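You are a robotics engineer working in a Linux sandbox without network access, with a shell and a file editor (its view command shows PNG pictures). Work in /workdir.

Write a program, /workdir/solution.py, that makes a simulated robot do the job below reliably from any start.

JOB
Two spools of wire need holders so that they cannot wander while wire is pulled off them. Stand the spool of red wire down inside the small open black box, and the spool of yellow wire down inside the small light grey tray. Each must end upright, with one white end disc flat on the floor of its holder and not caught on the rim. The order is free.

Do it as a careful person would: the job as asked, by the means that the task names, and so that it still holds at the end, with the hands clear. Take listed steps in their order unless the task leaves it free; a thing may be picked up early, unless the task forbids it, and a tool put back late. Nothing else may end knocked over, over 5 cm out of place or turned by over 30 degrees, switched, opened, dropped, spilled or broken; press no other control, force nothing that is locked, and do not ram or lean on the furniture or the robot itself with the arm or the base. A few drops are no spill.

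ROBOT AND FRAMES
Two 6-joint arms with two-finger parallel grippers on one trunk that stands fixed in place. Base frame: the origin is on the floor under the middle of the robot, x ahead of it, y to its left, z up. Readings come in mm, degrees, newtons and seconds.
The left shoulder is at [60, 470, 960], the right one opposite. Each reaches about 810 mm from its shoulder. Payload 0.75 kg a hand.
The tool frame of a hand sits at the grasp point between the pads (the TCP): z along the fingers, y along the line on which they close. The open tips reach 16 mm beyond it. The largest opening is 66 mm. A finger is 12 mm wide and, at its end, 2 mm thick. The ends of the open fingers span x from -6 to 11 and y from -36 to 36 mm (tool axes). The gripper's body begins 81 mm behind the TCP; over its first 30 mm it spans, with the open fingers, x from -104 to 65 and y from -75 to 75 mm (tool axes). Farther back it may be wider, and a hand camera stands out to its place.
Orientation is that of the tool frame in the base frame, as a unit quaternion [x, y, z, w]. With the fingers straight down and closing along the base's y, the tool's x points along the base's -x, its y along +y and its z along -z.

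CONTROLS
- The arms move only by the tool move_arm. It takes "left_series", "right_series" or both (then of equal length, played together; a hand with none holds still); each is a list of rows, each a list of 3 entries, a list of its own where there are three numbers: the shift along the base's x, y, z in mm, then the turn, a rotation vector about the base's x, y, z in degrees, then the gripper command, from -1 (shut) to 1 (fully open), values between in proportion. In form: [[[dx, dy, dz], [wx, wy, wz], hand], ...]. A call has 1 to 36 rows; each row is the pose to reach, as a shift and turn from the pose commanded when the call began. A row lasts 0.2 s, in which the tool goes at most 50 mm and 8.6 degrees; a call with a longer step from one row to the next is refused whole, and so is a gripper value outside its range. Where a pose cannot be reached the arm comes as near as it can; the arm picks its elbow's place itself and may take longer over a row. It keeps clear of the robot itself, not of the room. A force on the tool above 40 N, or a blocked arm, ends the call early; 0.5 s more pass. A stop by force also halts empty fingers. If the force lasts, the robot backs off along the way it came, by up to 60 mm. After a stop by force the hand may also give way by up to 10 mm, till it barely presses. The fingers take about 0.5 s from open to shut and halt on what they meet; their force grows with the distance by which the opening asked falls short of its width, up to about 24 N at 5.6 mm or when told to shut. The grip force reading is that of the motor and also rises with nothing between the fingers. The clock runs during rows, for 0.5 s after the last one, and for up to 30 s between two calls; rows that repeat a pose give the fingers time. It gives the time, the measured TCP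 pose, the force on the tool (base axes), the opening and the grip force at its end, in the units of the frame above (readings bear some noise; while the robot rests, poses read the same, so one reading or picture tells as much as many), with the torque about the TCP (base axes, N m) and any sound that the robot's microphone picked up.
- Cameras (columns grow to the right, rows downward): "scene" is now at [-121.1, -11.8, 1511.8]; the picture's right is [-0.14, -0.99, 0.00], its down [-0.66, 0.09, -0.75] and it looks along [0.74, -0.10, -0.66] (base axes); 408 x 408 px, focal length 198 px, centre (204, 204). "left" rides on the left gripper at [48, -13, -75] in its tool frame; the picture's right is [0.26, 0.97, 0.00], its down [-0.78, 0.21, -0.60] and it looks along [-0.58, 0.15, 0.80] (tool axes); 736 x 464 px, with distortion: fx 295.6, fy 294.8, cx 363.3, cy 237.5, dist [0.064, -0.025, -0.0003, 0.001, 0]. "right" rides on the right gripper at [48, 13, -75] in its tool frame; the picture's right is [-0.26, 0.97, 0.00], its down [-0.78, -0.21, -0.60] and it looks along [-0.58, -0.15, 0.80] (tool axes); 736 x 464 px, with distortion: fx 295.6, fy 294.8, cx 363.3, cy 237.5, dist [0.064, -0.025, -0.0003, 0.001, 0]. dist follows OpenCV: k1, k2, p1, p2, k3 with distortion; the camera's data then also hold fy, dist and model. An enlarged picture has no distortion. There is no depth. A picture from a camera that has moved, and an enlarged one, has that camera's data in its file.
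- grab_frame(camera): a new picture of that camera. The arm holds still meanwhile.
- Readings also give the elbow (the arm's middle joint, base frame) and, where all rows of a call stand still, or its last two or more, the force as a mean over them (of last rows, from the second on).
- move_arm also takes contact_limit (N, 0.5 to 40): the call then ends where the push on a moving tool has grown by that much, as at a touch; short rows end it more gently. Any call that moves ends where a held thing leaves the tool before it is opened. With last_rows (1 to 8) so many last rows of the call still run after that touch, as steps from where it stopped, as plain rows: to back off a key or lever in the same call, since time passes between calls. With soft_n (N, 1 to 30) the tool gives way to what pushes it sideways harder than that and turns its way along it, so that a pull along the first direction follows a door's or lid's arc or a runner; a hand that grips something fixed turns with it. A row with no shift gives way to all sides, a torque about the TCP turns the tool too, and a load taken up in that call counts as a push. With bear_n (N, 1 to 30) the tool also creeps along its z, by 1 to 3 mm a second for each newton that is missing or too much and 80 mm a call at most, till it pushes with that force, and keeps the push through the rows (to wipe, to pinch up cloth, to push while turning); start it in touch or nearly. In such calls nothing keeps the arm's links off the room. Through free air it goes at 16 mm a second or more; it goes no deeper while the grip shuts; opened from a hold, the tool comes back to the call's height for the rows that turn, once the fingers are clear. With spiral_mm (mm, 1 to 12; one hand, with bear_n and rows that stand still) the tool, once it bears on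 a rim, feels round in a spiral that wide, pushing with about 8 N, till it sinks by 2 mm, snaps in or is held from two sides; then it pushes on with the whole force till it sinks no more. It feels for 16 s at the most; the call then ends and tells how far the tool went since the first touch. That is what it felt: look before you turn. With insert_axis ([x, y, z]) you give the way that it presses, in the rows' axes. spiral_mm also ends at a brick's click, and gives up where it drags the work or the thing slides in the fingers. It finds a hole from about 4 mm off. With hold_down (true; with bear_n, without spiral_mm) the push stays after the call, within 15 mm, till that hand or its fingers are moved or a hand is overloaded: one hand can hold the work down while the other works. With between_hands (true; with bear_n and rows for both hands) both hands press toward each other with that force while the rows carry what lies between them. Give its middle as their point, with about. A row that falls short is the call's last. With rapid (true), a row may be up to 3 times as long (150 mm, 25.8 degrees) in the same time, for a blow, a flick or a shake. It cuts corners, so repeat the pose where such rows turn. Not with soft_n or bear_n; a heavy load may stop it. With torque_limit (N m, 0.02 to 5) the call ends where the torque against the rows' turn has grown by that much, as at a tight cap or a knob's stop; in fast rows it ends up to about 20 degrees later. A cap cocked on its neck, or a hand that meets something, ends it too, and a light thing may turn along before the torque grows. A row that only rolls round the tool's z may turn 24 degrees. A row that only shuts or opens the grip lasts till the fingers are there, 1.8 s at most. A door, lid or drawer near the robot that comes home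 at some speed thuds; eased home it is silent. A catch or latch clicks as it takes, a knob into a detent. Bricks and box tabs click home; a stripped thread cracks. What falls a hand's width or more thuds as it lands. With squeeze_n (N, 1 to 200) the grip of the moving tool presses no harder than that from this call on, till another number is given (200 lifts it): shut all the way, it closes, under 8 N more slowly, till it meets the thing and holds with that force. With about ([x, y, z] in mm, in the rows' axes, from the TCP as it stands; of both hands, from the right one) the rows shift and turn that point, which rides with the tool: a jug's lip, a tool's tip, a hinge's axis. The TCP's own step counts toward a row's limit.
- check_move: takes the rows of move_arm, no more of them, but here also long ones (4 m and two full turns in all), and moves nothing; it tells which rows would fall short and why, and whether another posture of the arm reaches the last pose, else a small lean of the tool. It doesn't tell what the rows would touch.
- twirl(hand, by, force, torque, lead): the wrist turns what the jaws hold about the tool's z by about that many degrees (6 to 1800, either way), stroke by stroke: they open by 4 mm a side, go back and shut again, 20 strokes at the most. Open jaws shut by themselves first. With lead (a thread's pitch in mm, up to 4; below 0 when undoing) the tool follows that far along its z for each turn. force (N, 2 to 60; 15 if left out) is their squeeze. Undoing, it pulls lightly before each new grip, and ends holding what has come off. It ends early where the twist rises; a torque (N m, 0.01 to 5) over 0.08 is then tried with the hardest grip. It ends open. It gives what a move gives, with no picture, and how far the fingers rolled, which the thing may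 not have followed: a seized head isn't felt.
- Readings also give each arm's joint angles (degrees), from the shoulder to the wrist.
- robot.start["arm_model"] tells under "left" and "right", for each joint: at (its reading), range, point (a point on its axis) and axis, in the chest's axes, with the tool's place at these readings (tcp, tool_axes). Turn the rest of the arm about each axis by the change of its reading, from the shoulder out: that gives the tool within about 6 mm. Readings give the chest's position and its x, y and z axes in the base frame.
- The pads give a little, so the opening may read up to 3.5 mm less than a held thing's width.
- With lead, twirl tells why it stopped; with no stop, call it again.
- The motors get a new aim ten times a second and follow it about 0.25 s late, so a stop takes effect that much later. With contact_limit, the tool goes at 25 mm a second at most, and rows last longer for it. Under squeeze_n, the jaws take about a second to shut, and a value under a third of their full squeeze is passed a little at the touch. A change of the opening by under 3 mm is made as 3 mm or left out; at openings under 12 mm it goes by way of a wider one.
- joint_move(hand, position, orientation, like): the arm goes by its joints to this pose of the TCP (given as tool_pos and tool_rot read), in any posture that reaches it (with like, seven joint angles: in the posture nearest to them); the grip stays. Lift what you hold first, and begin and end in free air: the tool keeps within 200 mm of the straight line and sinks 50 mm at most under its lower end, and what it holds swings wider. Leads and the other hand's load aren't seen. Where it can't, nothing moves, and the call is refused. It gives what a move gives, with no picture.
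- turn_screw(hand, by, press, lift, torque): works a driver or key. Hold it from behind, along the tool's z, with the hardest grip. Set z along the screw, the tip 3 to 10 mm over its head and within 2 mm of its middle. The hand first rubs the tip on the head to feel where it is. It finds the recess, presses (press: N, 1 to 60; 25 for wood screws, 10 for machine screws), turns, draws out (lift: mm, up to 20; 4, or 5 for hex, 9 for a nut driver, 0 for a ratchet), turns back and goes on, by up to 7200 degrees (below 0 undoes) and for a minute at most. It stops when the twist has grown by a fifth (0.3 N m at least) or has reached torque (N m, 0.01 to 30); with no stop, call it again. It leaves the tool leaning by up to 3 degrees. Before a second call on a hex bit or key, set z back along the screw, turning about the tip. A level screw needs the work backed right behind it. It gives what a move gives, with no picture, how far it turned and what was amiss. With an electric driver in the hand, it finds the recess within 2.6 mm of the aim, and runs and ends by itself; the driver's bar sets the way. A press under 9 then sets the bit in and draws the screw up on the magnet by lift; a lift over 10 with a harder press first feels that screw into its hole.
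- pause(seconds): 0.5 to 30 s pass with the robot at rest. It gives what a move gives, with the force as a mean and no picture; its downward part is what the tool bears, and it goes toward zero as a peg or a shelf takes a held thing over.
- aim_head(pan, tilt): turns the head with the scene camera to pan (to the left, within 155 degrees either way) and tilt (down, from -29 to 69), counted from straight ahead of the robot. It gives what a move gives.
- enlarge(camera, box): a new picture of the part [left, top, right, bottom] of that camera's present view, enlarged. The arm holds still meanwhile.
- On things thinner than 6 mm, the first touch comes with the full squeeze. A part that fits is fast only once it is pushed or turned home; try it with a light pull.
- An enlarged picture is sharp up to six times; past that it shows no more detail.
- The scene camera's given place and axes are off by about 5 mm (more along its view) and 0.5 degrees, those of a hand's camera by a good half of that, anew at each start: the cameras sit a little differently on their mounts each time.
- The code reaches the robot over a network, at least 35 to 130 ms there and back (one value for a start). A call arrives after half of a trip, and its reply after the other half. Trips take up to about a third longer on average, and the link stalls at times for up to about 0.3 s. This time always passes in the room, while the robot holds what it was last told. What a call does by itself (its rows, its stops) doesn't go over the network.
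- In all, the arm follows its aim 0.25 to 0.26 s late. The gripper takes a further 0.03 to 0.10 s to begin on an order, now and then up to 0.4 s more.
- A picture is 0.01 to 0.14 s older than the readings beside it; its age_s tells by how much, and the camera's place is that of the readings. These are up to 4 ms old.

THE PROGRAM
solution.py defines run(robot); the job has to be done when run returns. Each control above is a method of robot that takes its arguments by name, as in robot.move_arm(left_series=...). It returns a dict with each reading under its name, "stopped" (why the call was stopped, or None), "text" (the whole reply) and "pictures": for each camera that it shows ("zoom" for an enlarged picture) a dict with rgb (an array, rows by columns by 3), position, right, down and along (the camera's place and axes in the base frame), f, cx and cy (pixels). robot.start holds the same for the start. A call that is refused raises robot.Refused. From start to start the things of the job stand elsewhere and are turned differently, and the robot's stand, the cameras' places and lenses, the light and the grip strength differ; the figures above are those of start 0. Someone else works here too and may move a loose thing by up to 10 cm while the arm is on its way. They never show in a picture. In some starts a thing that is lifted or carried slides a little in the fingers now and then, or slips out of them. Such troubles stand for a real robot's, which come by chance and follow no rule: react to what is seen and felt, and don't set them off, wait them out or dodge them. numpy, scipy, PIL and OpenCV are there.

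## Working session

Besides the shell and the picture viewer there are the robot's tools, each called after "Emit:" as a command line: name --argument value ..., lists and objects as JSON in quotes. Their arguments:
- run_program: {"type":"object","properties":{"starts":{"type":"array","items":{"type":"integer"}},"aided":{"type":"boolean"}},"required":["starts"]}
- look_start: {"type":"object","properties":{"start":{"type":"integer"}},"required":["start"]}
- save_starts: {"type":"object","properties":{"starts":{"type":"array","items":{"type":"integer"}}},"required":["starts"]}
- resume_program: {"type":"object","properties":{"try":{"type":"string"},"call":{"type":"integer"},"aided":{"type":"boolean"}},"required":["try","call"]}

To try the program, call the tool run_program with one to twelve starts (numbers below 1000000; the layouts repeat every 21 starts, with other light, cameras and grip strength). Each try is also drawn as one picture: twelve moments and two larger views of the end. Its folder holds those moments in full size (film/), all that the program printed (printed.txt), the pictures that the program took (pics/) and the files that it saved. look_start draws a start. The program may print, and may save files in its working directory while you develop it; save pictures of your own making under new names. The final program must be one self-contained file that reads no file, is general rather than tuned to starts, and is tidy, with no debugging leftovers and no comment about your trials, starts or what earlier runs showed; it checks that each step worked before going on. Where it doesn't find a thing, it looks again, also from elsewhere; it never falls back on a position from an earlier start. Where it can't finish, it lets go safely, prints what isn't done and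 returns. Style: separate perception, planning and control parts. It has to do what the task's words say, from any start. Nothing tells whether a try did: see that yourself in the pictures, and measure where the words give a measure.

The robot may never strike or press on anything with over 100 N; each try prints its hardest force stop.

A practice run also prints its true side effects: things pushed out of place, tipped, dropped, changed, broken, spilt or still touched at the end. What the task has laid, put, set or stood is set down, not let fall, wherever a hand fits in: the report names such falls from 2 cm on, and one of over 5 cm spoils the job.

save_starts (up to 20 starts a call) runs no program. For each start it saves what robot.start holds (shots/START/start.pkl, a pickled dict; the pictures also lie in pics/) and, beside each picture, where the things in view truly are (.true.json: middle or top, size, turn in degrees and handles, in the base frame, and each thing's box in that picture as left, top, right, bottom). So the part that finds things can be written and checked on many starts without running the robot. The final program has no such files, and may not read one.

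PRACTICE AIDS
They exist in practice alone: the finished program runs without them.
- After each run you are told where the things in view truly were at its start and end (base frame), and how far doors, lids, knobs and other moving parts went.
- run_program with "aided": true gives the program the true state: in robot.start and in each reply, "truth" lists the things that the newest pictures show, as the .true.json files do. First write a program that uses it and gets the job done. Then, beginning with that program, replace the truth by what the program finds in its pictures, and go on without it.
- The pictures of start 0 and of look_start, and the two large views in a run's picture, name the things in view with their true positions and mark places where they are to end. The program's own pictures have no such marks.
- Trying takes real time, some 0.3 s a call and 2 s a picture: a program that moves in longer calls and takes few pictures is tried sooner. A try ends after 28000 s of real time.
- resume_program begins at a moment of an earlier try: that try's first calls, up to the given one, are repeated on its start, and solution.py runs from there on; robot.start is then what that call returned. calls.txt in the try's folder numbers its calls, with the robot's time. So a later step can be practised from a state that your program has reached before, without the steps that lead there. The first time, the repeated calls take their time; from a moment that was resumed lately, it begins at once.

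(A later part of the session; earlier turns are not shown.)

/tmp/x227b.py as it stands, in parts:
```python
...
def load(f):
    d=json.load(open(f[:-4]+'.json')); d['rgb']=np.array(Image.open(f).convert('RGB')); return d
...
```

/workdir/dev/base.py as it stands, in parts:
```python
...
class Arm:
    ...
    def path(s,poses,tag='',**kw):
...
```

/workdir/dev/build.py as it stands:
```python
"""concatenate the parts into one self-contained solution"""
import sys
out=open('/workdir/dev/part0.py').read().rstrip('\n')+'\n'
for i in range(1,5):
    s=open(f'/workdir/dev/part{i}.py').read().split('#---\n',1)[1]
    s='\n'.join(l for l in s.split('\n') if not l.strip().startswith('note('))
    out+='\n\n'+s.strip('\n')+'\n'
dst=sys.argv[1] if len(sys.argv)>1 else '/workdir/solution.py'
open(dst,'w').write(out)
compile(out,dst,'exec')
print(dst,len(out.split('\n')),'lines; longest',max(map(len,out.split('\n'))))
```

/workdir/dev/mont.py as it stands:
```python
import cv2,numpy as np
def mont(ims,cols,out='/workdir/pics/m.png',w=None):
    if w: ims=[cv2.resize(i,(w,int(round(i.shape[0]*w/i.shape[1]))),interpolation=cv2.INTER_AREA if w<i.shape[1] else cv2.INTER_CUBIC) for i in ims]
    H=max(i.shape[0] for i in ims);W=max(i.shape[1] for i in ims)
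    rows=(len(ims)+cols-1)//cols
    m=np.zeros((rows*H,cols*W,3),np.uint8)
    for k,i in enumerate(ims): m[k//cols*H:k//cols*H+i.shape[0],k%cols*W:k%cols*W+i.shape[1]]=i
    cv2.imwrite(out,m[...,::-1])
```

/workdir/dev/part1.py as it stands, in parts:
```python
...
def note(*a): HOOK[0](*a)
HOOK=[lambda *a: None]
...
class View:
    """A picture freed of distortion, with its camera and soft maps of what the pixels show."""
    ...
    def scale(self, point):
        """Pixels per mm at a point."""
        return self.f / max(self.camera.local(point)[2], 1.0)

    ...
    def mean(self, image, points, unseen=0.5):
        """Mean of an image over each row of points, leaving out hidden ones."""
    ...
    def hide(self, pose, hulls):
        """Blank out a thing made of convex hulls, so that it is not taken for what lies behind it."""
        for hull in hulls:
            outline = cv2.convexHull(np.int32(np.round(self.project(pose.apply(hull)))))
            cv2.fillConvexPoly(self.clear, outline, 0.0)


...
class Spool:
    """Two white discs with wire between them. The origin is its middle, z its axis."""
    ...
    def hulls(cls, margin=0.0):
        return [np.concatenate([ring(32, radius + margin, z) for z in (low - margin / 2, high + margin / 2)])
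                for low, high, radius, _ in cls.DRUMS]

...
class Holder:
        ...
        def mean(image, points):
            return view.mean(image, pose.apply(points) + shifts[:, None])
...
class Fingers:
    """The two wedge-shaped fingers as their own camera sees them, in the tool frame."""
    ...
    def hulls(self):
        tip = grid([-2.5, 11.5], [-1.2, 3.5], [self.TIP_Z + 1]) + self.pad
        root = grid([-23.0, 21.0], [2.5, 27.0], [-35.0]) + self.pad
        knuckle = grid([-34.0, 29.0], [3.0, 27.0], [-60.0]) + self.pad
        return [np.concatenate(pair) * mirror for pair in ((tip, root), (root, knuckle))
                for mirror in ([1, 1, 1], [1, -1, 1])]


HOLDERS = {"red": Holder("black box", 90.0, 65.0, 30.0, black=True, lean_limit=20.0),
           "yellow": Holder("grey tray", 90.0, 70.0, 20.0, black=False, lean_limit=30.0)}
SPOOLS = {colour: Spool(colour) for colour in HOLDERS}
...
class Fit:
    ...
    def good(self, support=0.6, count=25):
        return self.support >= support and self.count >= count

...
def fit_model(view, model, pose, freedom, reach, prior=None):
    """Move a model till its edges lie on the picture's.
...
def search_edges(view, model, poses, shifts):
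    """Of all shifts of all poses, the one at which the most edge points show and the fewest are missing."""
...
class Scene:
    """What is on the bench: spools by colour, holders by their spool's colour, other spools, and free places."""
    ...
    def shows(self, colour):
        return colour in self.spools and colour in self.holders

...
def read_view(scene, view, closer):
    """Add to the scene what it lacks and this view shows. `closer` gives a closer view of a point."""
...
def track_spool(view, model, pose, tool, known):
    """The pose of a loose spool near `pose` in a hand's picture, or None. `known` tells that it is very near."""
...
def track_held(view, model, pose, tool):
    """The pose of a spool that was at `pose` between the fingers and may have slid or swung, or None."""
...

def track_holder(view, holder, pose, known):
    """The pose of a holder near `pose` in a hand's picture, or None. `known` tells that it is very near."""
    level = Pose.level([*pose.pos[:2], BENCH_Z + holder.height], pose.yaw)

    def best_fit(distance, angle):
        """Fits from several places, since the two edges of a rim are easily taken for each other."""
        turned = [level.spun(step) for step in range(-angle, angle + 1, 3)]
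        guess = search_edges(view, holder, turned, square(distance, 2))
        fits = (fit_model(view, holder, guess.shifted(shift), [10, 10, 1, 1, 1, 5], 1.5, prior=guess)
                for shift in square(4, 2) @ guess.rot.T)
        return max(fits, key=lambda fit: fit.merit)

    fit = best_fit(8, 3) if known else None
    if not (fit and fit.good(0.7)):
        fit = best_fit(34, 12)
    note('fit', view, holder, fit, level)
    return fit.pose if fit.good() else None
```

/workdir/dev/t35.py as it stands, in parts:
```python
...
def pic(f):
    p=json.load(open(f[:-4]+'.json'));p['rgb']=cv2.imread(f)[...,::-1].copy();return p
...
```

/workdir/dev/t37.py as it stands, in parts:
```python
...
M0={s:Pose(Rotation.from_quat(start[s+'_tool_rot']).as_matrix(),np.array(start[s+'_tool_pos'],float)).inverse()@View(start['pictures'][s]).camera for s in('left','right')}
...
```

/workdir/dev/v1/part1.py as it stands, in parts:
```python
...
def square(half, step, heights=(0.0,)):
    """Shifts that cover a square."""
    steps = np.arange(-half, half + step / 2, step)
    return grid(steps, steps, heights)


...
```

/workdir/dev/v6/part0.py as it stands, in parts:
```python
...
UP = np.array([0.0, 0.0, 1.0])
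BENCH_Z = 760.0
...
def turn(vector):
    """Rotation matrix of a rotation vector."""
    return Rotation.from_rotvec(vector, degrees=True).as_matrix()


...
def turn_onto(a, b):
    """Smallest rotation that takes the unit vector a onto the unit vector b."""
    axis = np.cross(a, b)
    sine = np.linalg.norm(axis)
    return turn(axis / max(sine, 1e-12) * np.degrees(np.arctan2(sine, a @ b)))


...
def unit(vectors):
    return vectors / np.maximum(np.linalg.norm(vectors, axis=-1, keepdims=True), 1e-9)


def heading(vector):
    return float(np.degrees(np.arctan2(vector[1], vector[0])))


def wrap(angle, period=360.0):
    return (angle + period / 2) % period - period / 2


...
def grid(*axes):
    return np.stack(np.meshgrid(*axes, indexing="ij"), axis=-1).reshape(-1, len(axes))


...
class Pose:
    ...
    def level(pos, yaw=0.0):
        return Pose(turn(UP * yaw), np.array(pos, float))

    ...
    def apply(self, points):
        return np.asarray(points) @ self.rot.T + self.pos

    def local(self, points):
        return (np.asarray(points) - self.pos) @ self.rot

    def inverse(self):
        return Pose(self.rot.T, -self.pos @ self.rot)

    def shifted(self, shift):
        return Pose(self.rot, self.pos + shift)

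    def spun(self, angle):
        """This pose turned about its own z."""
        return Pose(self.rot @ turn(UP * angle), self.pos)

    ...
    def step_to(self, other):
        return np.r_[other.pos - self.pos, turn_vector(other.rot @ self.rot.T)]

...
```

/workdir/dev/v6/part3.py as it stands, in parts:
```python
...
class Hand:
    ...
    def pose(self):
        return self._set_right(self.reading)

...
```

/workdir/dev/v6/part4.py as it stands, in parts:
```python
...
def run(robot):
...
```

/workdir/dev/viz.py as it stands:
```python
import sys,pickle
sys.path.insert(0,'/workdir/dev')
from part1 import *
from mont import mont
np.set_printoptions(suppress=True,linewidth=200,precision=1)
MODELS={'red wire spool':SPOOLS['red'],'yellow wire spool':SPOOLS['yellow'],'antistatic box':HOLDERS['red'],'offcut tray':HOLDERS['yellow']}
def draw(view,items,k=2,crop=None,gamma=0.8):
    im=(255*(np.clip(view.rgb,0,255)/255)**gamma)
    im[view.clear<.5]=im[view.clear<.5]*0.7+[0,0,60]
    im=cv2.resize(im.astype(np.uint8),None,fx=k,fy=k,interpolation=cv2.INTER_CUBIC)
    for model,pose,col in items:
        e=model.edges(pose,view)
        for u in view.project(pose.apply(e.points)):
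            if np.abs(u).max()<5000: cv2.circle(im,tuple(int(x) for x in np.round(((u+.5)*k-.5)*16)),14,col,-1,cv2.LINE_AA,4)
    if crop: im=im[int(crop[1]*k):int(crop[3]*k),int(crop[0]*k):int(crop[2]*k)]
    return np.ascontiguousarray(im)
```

View /tmp/x420.png

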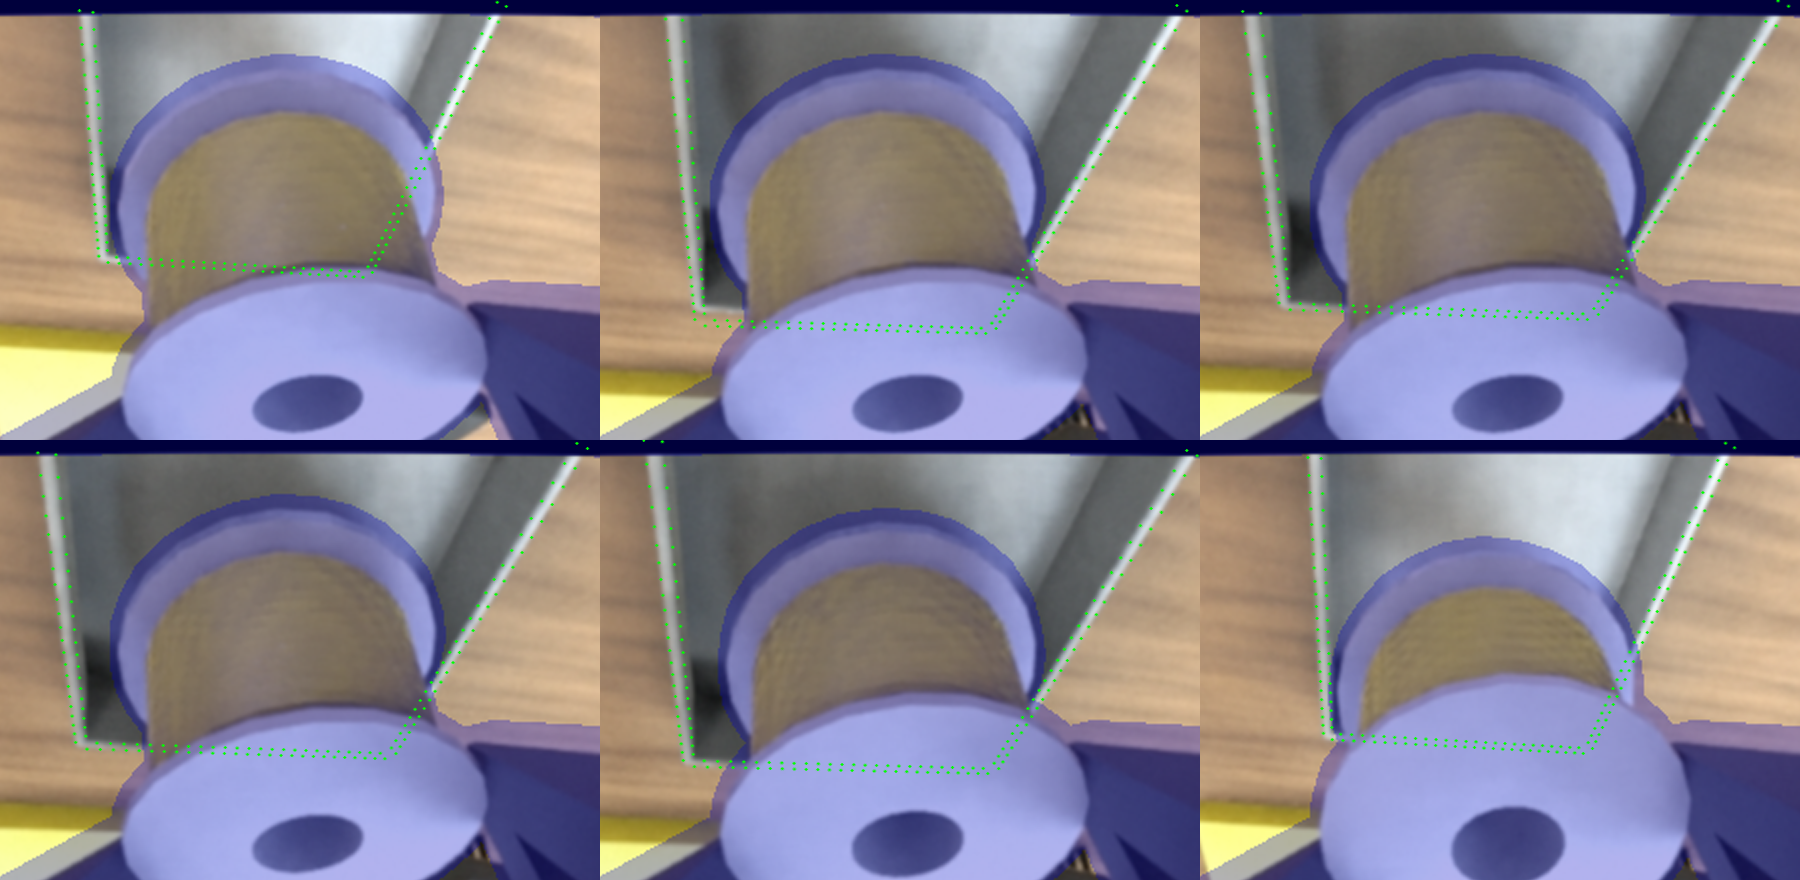

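```bash
cd /workdir/dev; cat > t44.py <<'E'
"""offline: views of both holders under a held spool, from the saved pictures of any run"""
from viz import *
import json,cv2,glob,os
from multiprocessing import Pool
from t35 import pic
from t37 import M0
os.makedirs('/tmp/tc',exist_ok=True)
def one(run):
    dst='/tmp/tc/'+run.split('/')[-1]+'.pkl'
    if os.path.exists(dst): return '',''
    out=[];scene=None;mount=dict(M0);cal={'left':0,'right':0};st={};lastzoom=None;seq=0
    for f in sorted(glob.glob(run+'/pics/*.png'))[3:]:
        s=f.split('_')[-1][:-4]
        if s=='zoom':
            v=View(pic(f))
            if v.scale(np.array([450,0,760.]))<0.6: lastzoom=v;seq+=1;st={}
            continue
        if s=='scene': continue
        v=View(pic(f));t=v.camera@M0[s].inverse()
        v.camera=t@mount[s]
        fit=fit_model(v,Fingers(66),t,[3,3,3,.1,.1,.1],5 if cal[s]<.7 else 2)
        if fit.good(0.7):
            if fit.support>cal[s]: mount[s]=fit.pose.inverse()@v.camera;cal[s]=fit.support;v.camera=t@mount[s]
            st.pop(s,None)
            if t.pos[2]<816:
                v.hide(t,Fingers(66).hulls());p=t.apply([3,0,2.])
                for c in SPOOLS:
                    sp=track_spool(v,SPOOLS[c],Pose.level([*p[:2],779]),t,False)
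                    if sp is not None and sp.tilt<10:
                        skew=turn_onto(sp.axis,UP);place=t.pos+skew@(sp.pos-t.pos);st[s]=(c,skew,(779-place[2])*UP,t.inverse()@sp,place);break
            continue
        if s not in st: continue
        c,skew,off,held,place=st[s];t=Pose(skew@t.rot,t.pos+off);v.camera=t@mount[s];v.hide(t,Fingers(55).hulls())
        sp=track_held(v,SPOOLS[c],t@held,t)
        if sp is None: continue
        st[s]=(c,skew,off,t.inverse()@sp,place);v.hide(sp,Spool.hulls(1.5))
        if lastzoom is not None:
            scene=Scene({}, {}, [], None);z=lastzoom;read_view(scene,z,lambda _:z);lastzoom=None
        if scene is None or not scene.shows(c) or np.linalg.norm((sp.pos-scene.holders[c].pos)[:2])>28: continue
        out.append(dict(f=f,seq=seq,colour=c,camera=v.camera,clear=np.packbits(v.clear>.5),head=scene.holders[c],bias=(place-scene.spools[c].pos)*[1,1,0],spool=sp))
    pickle.dump(out,open(dst,'wb'));return run.split('/')[-1],len(out)
if __name__=='__main__':
    runs=[r for r in sorted(glob.glob('/workdir/runs/*')) if int(r.split('/')[-1][:3])>=14]
    with Pool(2) as P:
        for x in P.imap(one,runs[::-1]): print(*x,end='; ',flush=True)
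E
OMP_NUM_THREADS=1 timeout 575 python3 t44.py
```

```text
029_start430 10; 029_start429 3; 029_start428 3; 029_start427 4; 029_start426 7; 029_start425 3; 029_start424 6; 029_start423 4; 029_start422 0; 029_start421 6; 029_start420 8; 028_start230 0; 027_start230 3; 027_start229 3; 027_start228 8; 027_start227 5; 027_start226 4; 027_start225 0; 027_start224 3; 027_start223 4; 027_start222 3; 027_start221 0; 026_start220 3; 026_start219 3; 026_start218 4; 026_start217 3; 026_start216 3; 026_start215 3; 026_start214 5; 026_start213 4; 026_start212 3; 026_start211 10; 026_start210 6; 025_start146 5; 025_start143 9; 025_start140 4; 025_start128 4; 024_start20 3; 024_start19 3; 024_start18 5; 024_start17 3; 024_start16 3; 023_start15 5; 023_start14 0; 023_start13 3; 023_start12 4; 023_start11 3; 022_start112 0; 022_start106 3; 021_start94 6; 021_start89 3; 021_start84 3; 021_start73 3; 021_start72 3; 021_start69 3; 
```

```bash
cd /workdir/dev; cat > t45.py <<'E'
from viz import *
import glob
from t35 import pic
from t37 import M0
for f in sorted(glob.glob('/workdir/runs/02*/start.pkl')):
    start=pickle.load(open(f,'rb'));row=[]
    for s in('left','right'):
        tool=Pose(Rotation.from_quat(start[s+'_tool_rot']).as_matrix(),np.array(start[s+'_tool_pos'],float))
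        m=tool.inverse()@View(start['pictures'][s]).camera;sup=[]
        for g in sorted(glob.glob(f[:-9]+f'pics/*_{s}.png'))[1:8]:
            v=View(pic(g));t=v.camera@m.inverse();sup.append(int(100*fit_model(v,Fingers(66),t,[3,3,3,.1,.1,.1],5).support))
        row+=[M0[s].step_to(m),sup]
    print(f[14:-10],*row)
E
python3 t45.py
```

```text
020_start63 [ 0.1 -1.7 -0.3 -0.1  0.1  0.1] [97, 96, 92, 93, 97, 80, 43] [-1.6  3.   0.  -0.   0.   0.1] [78, 77, 78, 80, 43, 53, 51]
021_start65 [-0.4 -0.4  0.2 -0.1  0.2 -0. ] [97, 97, 97, 85, 27, 27, 39] [ 0.3  0.5  0.4  0.1 -0.   0.1] [92, 100, 100, 93, 68, 61, 60]
021_start66 [-0.8 -0.4  0.1 -0.1  0.3  0. ] [100, 98, 73, 85, 90, 84, 55] [0.7 0.9 0.4 0.1 0.1 0.1] [100, 100, 100, 92, 40, 48, 50]
021_start67 [-0.6 -0.  -0.2 -0.1  0.1  0.1] [69, 92, 97, 82, 64, 67, 63] [ 0.1  0.5  0.2  0.1 -0.1  0.1] [98, 98, 98, 86, 100, 100, 98]
021_start69 [-0.8  0.  -0.  -0.1  0.2 -0. ] [97, 100, 100, 92, 98, 98, 98] [ 0.6  0.4  0.  -0.  -0.   0.1] [98, 98, 100, 100, 98, 86, 98]
021_start72 [-0.7 -1.5  0.  -0.   0.1  0.1] [96, 97, 96, 90, 96, 97, 97] [ 0.5  3.   0.1  0.1 -0.   0.1] [94, 100, 100, 94, 47, 46, 42]
021_start73 [ 0.  -0.5  0.  -0.1  0.2  0. ] [98, 98, 98, 82, 68, 44, 42] [-0.4  0.3  0.3  0.1  0.1 -0. ] [100, 100, 98, 84, 71, 68, 56]
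021_start84 [-0.5 -1.5  0.   0.   0.2  0. ] [98, 98, 98, 86, 42, 51, 42] [ 0.1  3.   0.3  0.3  0.1 -0. ] [75, 84, 81, 85, 72, 84, 85]
021_start89 [-0.1 -0.1 -0.3 -0.   0.2  0. ] [92, 97, 97, 85, 51, 52, 51] [-0.4  0.3  0.1  0.1  0.  -0. ] [98, 98, 97, 82, 48, 60, 59]
021_start94 [-0.5  0.1  0.  -0.1  0.1  0.1] [100, 100, 82, 100, 100, 85, 42] [ 0.5  0.1  0.1 -0.  -0.1  0.2] [100, 97, 98, 81, 55, 59, 56]
025_start128 [-0.6 -1.4  0.1 -0.1  0.1  0.1] [100, 100, 100, 98, 85, 48, 48] [-0.3  3.   0.3  0.1  0.1  0.1] [98, 100, 100, 96, 38, 55, 36]
025_start140 [-1.  -1.1  0.1 -0.2  0.1 -0. ] [100, 100, 100, 98, 100, 100, 100] [ 0.9  2.4  0.2 -0.   0.   0. ] [96, 94, 94, 94, 89, 32, 47]
025_start143 [ 0.3 -0.6 -0.1 -0.1  0.2  0. ] [94, 94, 94, 78, 28, 28, 31] [-1.2  0.1  0.2  0.1 -0.1  0.1] [65, 65, 86, 65, 50, 25, 36]
025_start146 [-0.6 -0.1  0.1 -0.1  0.   0.1] [61, 96, 67, 67, 96, 44, 93] [0.7 0.8 0.4 0.  0.1 0.1] [98, 98, 98, 88, 63, 48, 48]
028_start230 [0. 0. 0. 0. 0. 0.] [100, 100, 100, 100, 100, 88, 100] [0. 0. 0. 0. 0. 0.] [97, 97, 97, 85, 56, 61, 63]
```

```bash
cd /workdir/dev; rm /tmp/tc/*; python3 - <<'E'
s=open('t44.py').read()
s=s.replace("""                for c in SPOOLS:
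""","""                if lastzoom is not None:
                    scene=Scene({}, {}, [], None);z=lastzoom;read_view(scene,z,lambda _:z);lastzoom=None
                for c in [c for c in (scene.spools if scene else ()) if np.linalg.norm((scene.spools[c].pos-p)[:2])<35]:
""")
open('t44.py','w').write(s)
E
OMP_NUM_THREADS=1 python3 t44.py
```

```text
029_start430 3; 029_start429 3; 029_start428 3; 029_start427 7; 029_start426 10; 029_start425 6; 029_start424 9; 029_start423 7; 029_start422 3; 029_start421 6; 029_start420 11; 028_start230 4; 027_start230 4; 027_start229 3; 027_start228 8; 027_start227 8; 027_start226 7; 027_start225 3; 027_start224 6; 027_start223 7; 027_start222 6; 027_start221 3; 026_start220 3; 026_start219 6; 026_start218 4; 026_start217 6; 026_start216 6; 026_start215 6; 026_start214 8; 026_start213 7; 026_start212 6; 026_start211 10; 026_start210 6; 025_start146 8; 025_start143 10; 025_start140 7; 025_start128 7; 024_start20 3; 024_start19 3; 024_start18 8; 024_start17 6; 024_start16 6; 023_start15 8; 023_start14 3; 023_start13 6; 023_start12 7; 
Still running in the background as job /tmp/bash_jobs.1000/56d1c9d5e65e (pid 8479).
```

```bash
cd /workdir/dev; ls /tmp/tc | wc -l; cat /tmp/bash_jobs.1000/56d1c9d5e65e/rc; cat > t46.py <<'E'
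"""offline: errors of the holder's tracking along its length, for variants"""
from viz import *
import json,cv2,glob,sys,time,importlib.util,zlib
from multiprocessing import Pool
from t35 import pic
import part1
def one(a):
    pk,reps,lengthwise=a
    D=pickle.load(open(pk,'rb'));out=[]
    for seq in sorted({d['seq'] for d in D}):
        F=[d for d in D if d['seq']==seq][:4];d=F[0];H=HOLDERS[d['colour']]
        if np.linalg.norm(d['bias'])>16: continue
        ref=d['head'].shifted(d['bias']);sight=unit((d['spool'].pos-d['camera'].pos)*[1,1,0]);ang=abs(wrap(heading(sight)-ref.yaw,180))
        if lengthwise and ang>30: continue
        V=[]
        for d in F:
            v=View(pic(d['f']));v.clear=np.float32(np.unpackbits(d['clear'])[:v.clear.size].reshape(v.clear.shape));V.append(v)
        for rep in range(reps):
            rng=np.random.default_rng(zlib.crc32(d['f'].encode())+rep)
            pose=d['head'].shifted(rng.uniform(-3,3,3)*[1,1,0]).spun(rng.uniform(-1.5,1.5));step=rng.normal(0,1,6)*[.7,.7,.7,.3,.3,.3]
            for k,(d,v) in enumerate(zip(F,V)):
                w=turn(step[3:]);v.camera=Pose(w@d['camera'].rot,d['spool'].pos+w@(d['camera'].pos-d['spool'].pos)+step[:3])
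                log=[];HOOK[0]=lambda *a:log.append(a);t=time.time()
                p=part1.track_holder(v,H,pose,k>0);f=log[-1][3]
                out.append(dict(f=d['f'][14:],rep=rep,k=k,colour=d['colour'],ang=ang,err=ref.local(f.pose.pos),rel=f.pose.local(d['spool'].pos+step[:3]-19*UP),sup=f.support,n=f.count,ok=p is not None,t=time.time()-t,tilt=f.pose.tilt))
                pose=p or pose
    return out
if __name__=='__main__':
    name,reps,lw=sys.argv[1],int(sys.argv[2]),int(sys.argv[3])
    with Pool(2) as P: R=sum(P.map(one,[(p,reps,lw) for p in sorted(glob.glob('/tmp/tc/*.pkl'))],1),[])
    pickle.dump(R,open(f'/tmp/t46_{name}.pkl','wb'))
    for c in HOLDERS:
        X=[r for r in R if r['colour']==c];E=np.abs([r['err'] for r in X])
        print(c,len(X),'lost',sum(not r['ok'] for r in X),'along',np.percentile(E[:,0],[50,90,99,100]),'>10:',(E[:,0]>10).sum(),'across',np.percentile(E[:,1],[50,90,99,100]),'time %.2f'%np.mean([r['t'] for r in X]))
    for r in R:
        if abs(r['err'][0])>9 or not r['ok']: print(r['f'],r['rep'],r['k'],r['colour'],'ang %.0f'%r['ang'],r['err'],'sup %.2f n %d'%(r['sup'],r['n']),r['ok'])
E
while [ ! -f /tmp/bash_jobs.1000/56d1c9d5e65e/rc ]; do sleep 5; done; OMP_NUM_THREADS=1 timeout 450 python3 t46.py old 4 1
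```

```text
83
0Traceback (most recent call last):
  File "/workdir/dev/t46.py", line 34, in <module>
    print(c,len(X),'lost',sum(not r['ok'] for r in X),'along',np.percentile(E[:,0],[50,90,99,100]),'>10:',(E[:,0]>10).sum(),'across',np.percentile(E[:,1],[50,90,99,100]),'time %.2f'%np.mean([r['t'] for r in X]))
                                                                            ~^^^^^
IndexError: too many indices for array: array is 1-dimensional, but 2 were indexed
```

```bash
cd /workdir/dev; sed -i "s/^        print(c,len(X)/        if X: print(c,len(X)/" t46.py; OMP_NUM_THREADS=1 timeout 550 python3 t46.py old 8 1
```

```text
yellow 640 lost 0 along [ 1.4  4.5 16.  22.7] >10: 13 across [1.6 5.2 8.  9.8] time 0.43
020_start63/pics/041_right.png 4 1 yellow ang 20 [12.9  0.  -1.7] sup 0.90 n 45 True
020_start63/pics/043_right.png 4 2 yellow ang 20 [21.  -0.1 -1.5] sup 0.78 n 38 True
021_start84/pics/081_right.png 3 0 yellow ang 20 [18.   0.8 -0.8] sup 0.84 n 32 True
021_start84/pics/081_right.png 7 0 yellow ang 20 [18.8  0.8 -1.1] sup 0.84 n 32 True
021_start84/pics/084_right.png 7 1 yellow ang 20 [13.1  0.8 -1.3] sup 0.74 n 45 True
021_start84/pics/086_right.png 7 2 yellow ang 20 [19.   0.6 -1.2] sup 0.72 n 42 True
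029_start420/pics/058_right.png 0 0 yellow ang 21 [22.5  0.3  0.2] sup 0.84 n 36 True
029_start420/pics/061_right.png 0 1 yellow ang 21 [16.1 -0.1  0.3] sup 0.88 n 42 True
029_start420/pics/063_right.png 0 2 yellow ang 21 [15.7 -0.6 -0.1] sup 0.89 n 42 True
029_start420/pics/058_right.png 4 0 yellow ang 21 [22.7  1.1 -0.6] sup 0.84 n 36 True
029_start420/pics/061_right.png 4 1 yellow ang 21 [15.3  0.3 -0.6] sup 0.89 n 42 True
029_start420/pics/063_right.png 4 2 yellow ang 21 [14.9 -0.2 -1.1] sup 0.89 n 41 True
029_start420/pics/065_right.png 4 3 yellow ang 21 [15.4  0.2 -1.1] sup 0.89 n 42 True
```

```bash
cd /workdir/dev; python3 - <<'E'
s=open('part1.py').read()
i=s.index('def track_holder');print(s[i:])
new='''def track_holder(view, holder, pose, known):
    """The pose of a holder near `pose` in a hand's picture, or None. `known` tells that it is very near."""
    level = Pose.level([*pose.pos[:2], BENCH_Z + holder.height], pose.yaw)

    def best_fit(guess, shifts):
        fits = (fit_model(view, holder, guess.shifted(shift), [8, 8, 1, 1, 1, 5], 1.5, prior=level)
                for shift in shifts @ guess.rot.T)
        return max(fits, key=lambda fit: fit.merit)

    def locate(distance, angle):
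        """Fits from several places: a rim's two edges look alike, and a spool may hide most of an end wall."""
        turned = [level.spun(step) for step in range(-angle, angle + 1, 3)]
        fit = best_fit(search_edges(view, holder, turned, square(distance, 2)), square(4, 2))
        return best_fit(fit.pose, grid(np.arange(-distance, distance + 1, 2), [0.0], [0.0]))

    fit = locate(8, 3) if known else None
    if not (fit and fit.good(0.7)):
        fit = locate(34, 12)
    note('fit', view, holder, fit, level)
    return fit.pose if fit.good() else None
'''
open('part1.py','w').write(s[:i]+new)
E
OMP_NUM_THREADS=1 timeout 570 python3 t46.py new 8 1
```

```text
def track_holder(view, holder, pose, known):
    """The pose of a holder near `pose` in a hand's picture, or None. `known` tells that it is very near."""
    level = Pose.level([*pose.pos[:2], BENCH_Z + holder.height], pose.yaw)

    def best_fit(distance, angle):
        """Fits from several places, since the two edges of a rim are easily taken for each other."""
        turned = [level.spun(step) for step in range(-angle, angle + 1, 3)]
        guess = search_edges(view, holder, turned, square(distance, 2))
        fits = (fit_model(view, holder, guess.shifted(shift), [10, 10, 1, 1, 1, 5], 1.5, prior=guess)
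                for shift in square(4, 2) @ guess.rot.T)
        return max(fits, key=lambda fit: fit.merit)

    fit = best_fit(8, 3) if known else None
    if not (fit and fit.good(0.7)):
        fit = best_fit(34, 12)
    note('fit', view, holder, fit, level)
    return fit.pose if fit.good() else None

yellow 640 lost 0 along [1.3 3.6 6.3 8.1] >10: 0 across [1.6 5.2 8.  9.8] time 0.63
```

```bash
cd /workdir/dev; cat > t47.py <<'E'
"""offline: old against new holder tracking on all views"""
from viz import *
import json,cv2,glob,sys,time,zlib
from multiprocessing import Pool
from t35 import pic
import part1
def old(view, holder, pose, known):
    level = Pose.level([*pose.pos[:2], BENCH_Z + holder.height], pose.yaw)
    def best_fit(distance, angle):
        turned = [level.spun(step) for step in range(-angle, angle + 1, 3)]
        guess = search_edges(view, holder, turned, square(distance, 2))
        fits = (fit_model(view, holder, guess.shifted(shift), [10, 10, 1, 1, 1, 5], 1.5, prior=guess) for shift in square(4, 2) @ guess.rot.T)
        return max(fits, key=lambda fit: fit.merit)
    fit = best_fit(8, 3) if known else None
    if not (fit and fit.good(0.7)): fit = best_fit(34, 12)
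    part1.note('fit', view, holder, fit, level)
    return fit.pose if fit.good() else None
def one(pk):
    D=pickle.load(open(pk,'rb'));out=[]
    for seq in sorted({d['seq'] for d in D}):
        F=[d for d in D if d['seq']==seq][:4];H=HOLDERS[F[0]['colour']];V=[]
        for d in F:
            v=View(pic(d['f']));v.clear=np.float32(np.unpackbits(d['clear'])[:v.clear.size].reshape(v.clear.shape));v.camera=d['camera'];V.append(v)
        rng=np.random.default_rng(zlib.crc32(d['f'].encode()));rows=[dict(f=d['f'][14:],colour=d['colour']) for d in F]
        off=turn(UP*rng.uniform(0,360))@[25.,0,0]
        for name,fn,o in(('old',old,None),('new',part1.track_holder,None),('oldm',old,off),('newm',part1.track_holder,off)):
            pose=F[0]['head'] if o is None else rows[0]['new'][0].pose.shifted(o).spun(rng.uniform(-8,8))
            for k,v in enumerate(V if o is None else V[:1]):
                log=[];HOOK[0]=lambda *a:log.append(a);p=fn(v,H,pose,k>0);rows[k][name]=(log[-1][3],p is not None);pose=p or pose
        out+=rows
    return out
if __name__=='__main__':
    with Pool(2) as P: R=sum(P.map(one,sorted(glob.glob('/tmp/tc/*.pkl')),1),[])
    pickle.dump(R,open('/tmp/t47.pkl','wb'));print(len(R))
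    for a,b in(('old','new'),('new','oldm'),('new','newm')):
        X=[r for r in R if b in r];E=np.abs([r[a][0].pose.local(r[b][0].pose.pos) for r in X])
        print(a,b,len(X),'lost',sum(not r[a][1] for r in X),sum(not r[b][1] for r in X),'along',np.percentile(E[:,0],[50,90,99,100]),'across',np.percentile(E[:,1],[50,90,99,100]))
        for r,e in zip(X,E):
            if e[0]>4 or e[1]>1.5 or not r[b][1]: print('   ',r['f'],r['colour'],e,'merit %.1f %.1f sup %.2f %.2f'%(r[a][0].merit,r[b][0].merit,r[a][0].support,r[b][0].support))
E
OMP_NUM_THREADS=1 timeout 575 python3 t47.py
```

```text
436
old new 436 lost 1 1 along [0.  0.  0.3 4.2] across [0.  0.  0.8 2. ]
    024_start18/pics/032_left.png red [0. 2. 0.] merit 52.6 65.2 sup 1.00 0.97
    027_start230/pics/033_left.png red [0. 0. 0.] merit 21.9 21.9 sup 0.56 0.56
    029_start420/pics/061_right.png yellow [4.2 0.  0. ] merit 29.1 34.5 sup 0.91 1.00
new oldm 144 lost 0 0 along [0.  0.  1.  2.1] across [0.  0.  1.5 2. ]
    025_start140/pics/082_left.png red [0.  2.  0.9] merit 42.8 46.7 sup 1.00 0.78
    026_start218/pics/082_left.png red [0.  1.9 0. ] merit 47.0 56.2 sup 1.00 0.95
new newm 144 lost 0 0 along [0.  0.  1.1 2.2] across [0. 0. 2. 2.]
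    014_start43/pics/100_left.png red [0.  2.  1.4] merit 47.2 43.1 sup 0.93 0.96
    018_start22/pics/125_left.png red [0.  1.9 0.1] merit 51.1 40.8 sup 0.98 1.00
    025_start140/pics/082_left.png red [0.  2.  0.9] merit 42.8 40.4 sup 1.00 0.77
    026_start218/pics/082_left.png red [0.  1.9 0. ] merit 47.0 51.1 sup 1.00 0.95
```

```bash
cd /workdir; python3 dev/build.py; mkdir -p dev/v7; cp dev/part?.py solution.py dev/v7/; diff solution.py dev/v6/solution.py; python3 -m pyflakes solution.py 2>/dev/null
```

```text
/workdir/solution.py 1473 lines; longest 117
696,702c696,697
<     def best_fit(guess, shifts):
<         fits = (fit_model(view, holder, guess.shifted(shift), [8, 8, 1, 1, 1, 5], 1.5, prior=level)
<                 for shift in shifts @ guess.rot.T)
<         return max(fits, key=lambda fit: fit.merit)
< 
<     def locate(distance, angle):
<         """Fits from several places: a rim's two edges look alike, and a spool may hide most of an end wall."""
---
>     def best_fit(distance, angle):
>         """Fits from several places, since the two edges of a rim are easily taken for each other."""
704,705c699,702
<         fit = best_fit(search_edges(view, holder, turned, square(distance, 2)), square(4, 2))
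<         return best_fit(fit.pose, grid(np.arange(-distance, distance + 1, 2), [0.0], [0.0]))
---
>         guess = search_edges(view, holder, turned, square(distance, 2))
>         fits = (fit_model(view, holder, guess.shifted(shift), [10, 10, 1, 1, 1, 5], 1.5, prior=guess)
>                 for shift in square(4, 2) @ guess.rot.T)
>         return max(fits, key=lambda fit: fit.merit)
707c704
<     fit = locate(8, 3) if known else None
---
>     fit = best_fit(8, 3) if known else None
709c706
<         fit = locate(34, 12)
---
>         fit = best_fit(34, 12)
```

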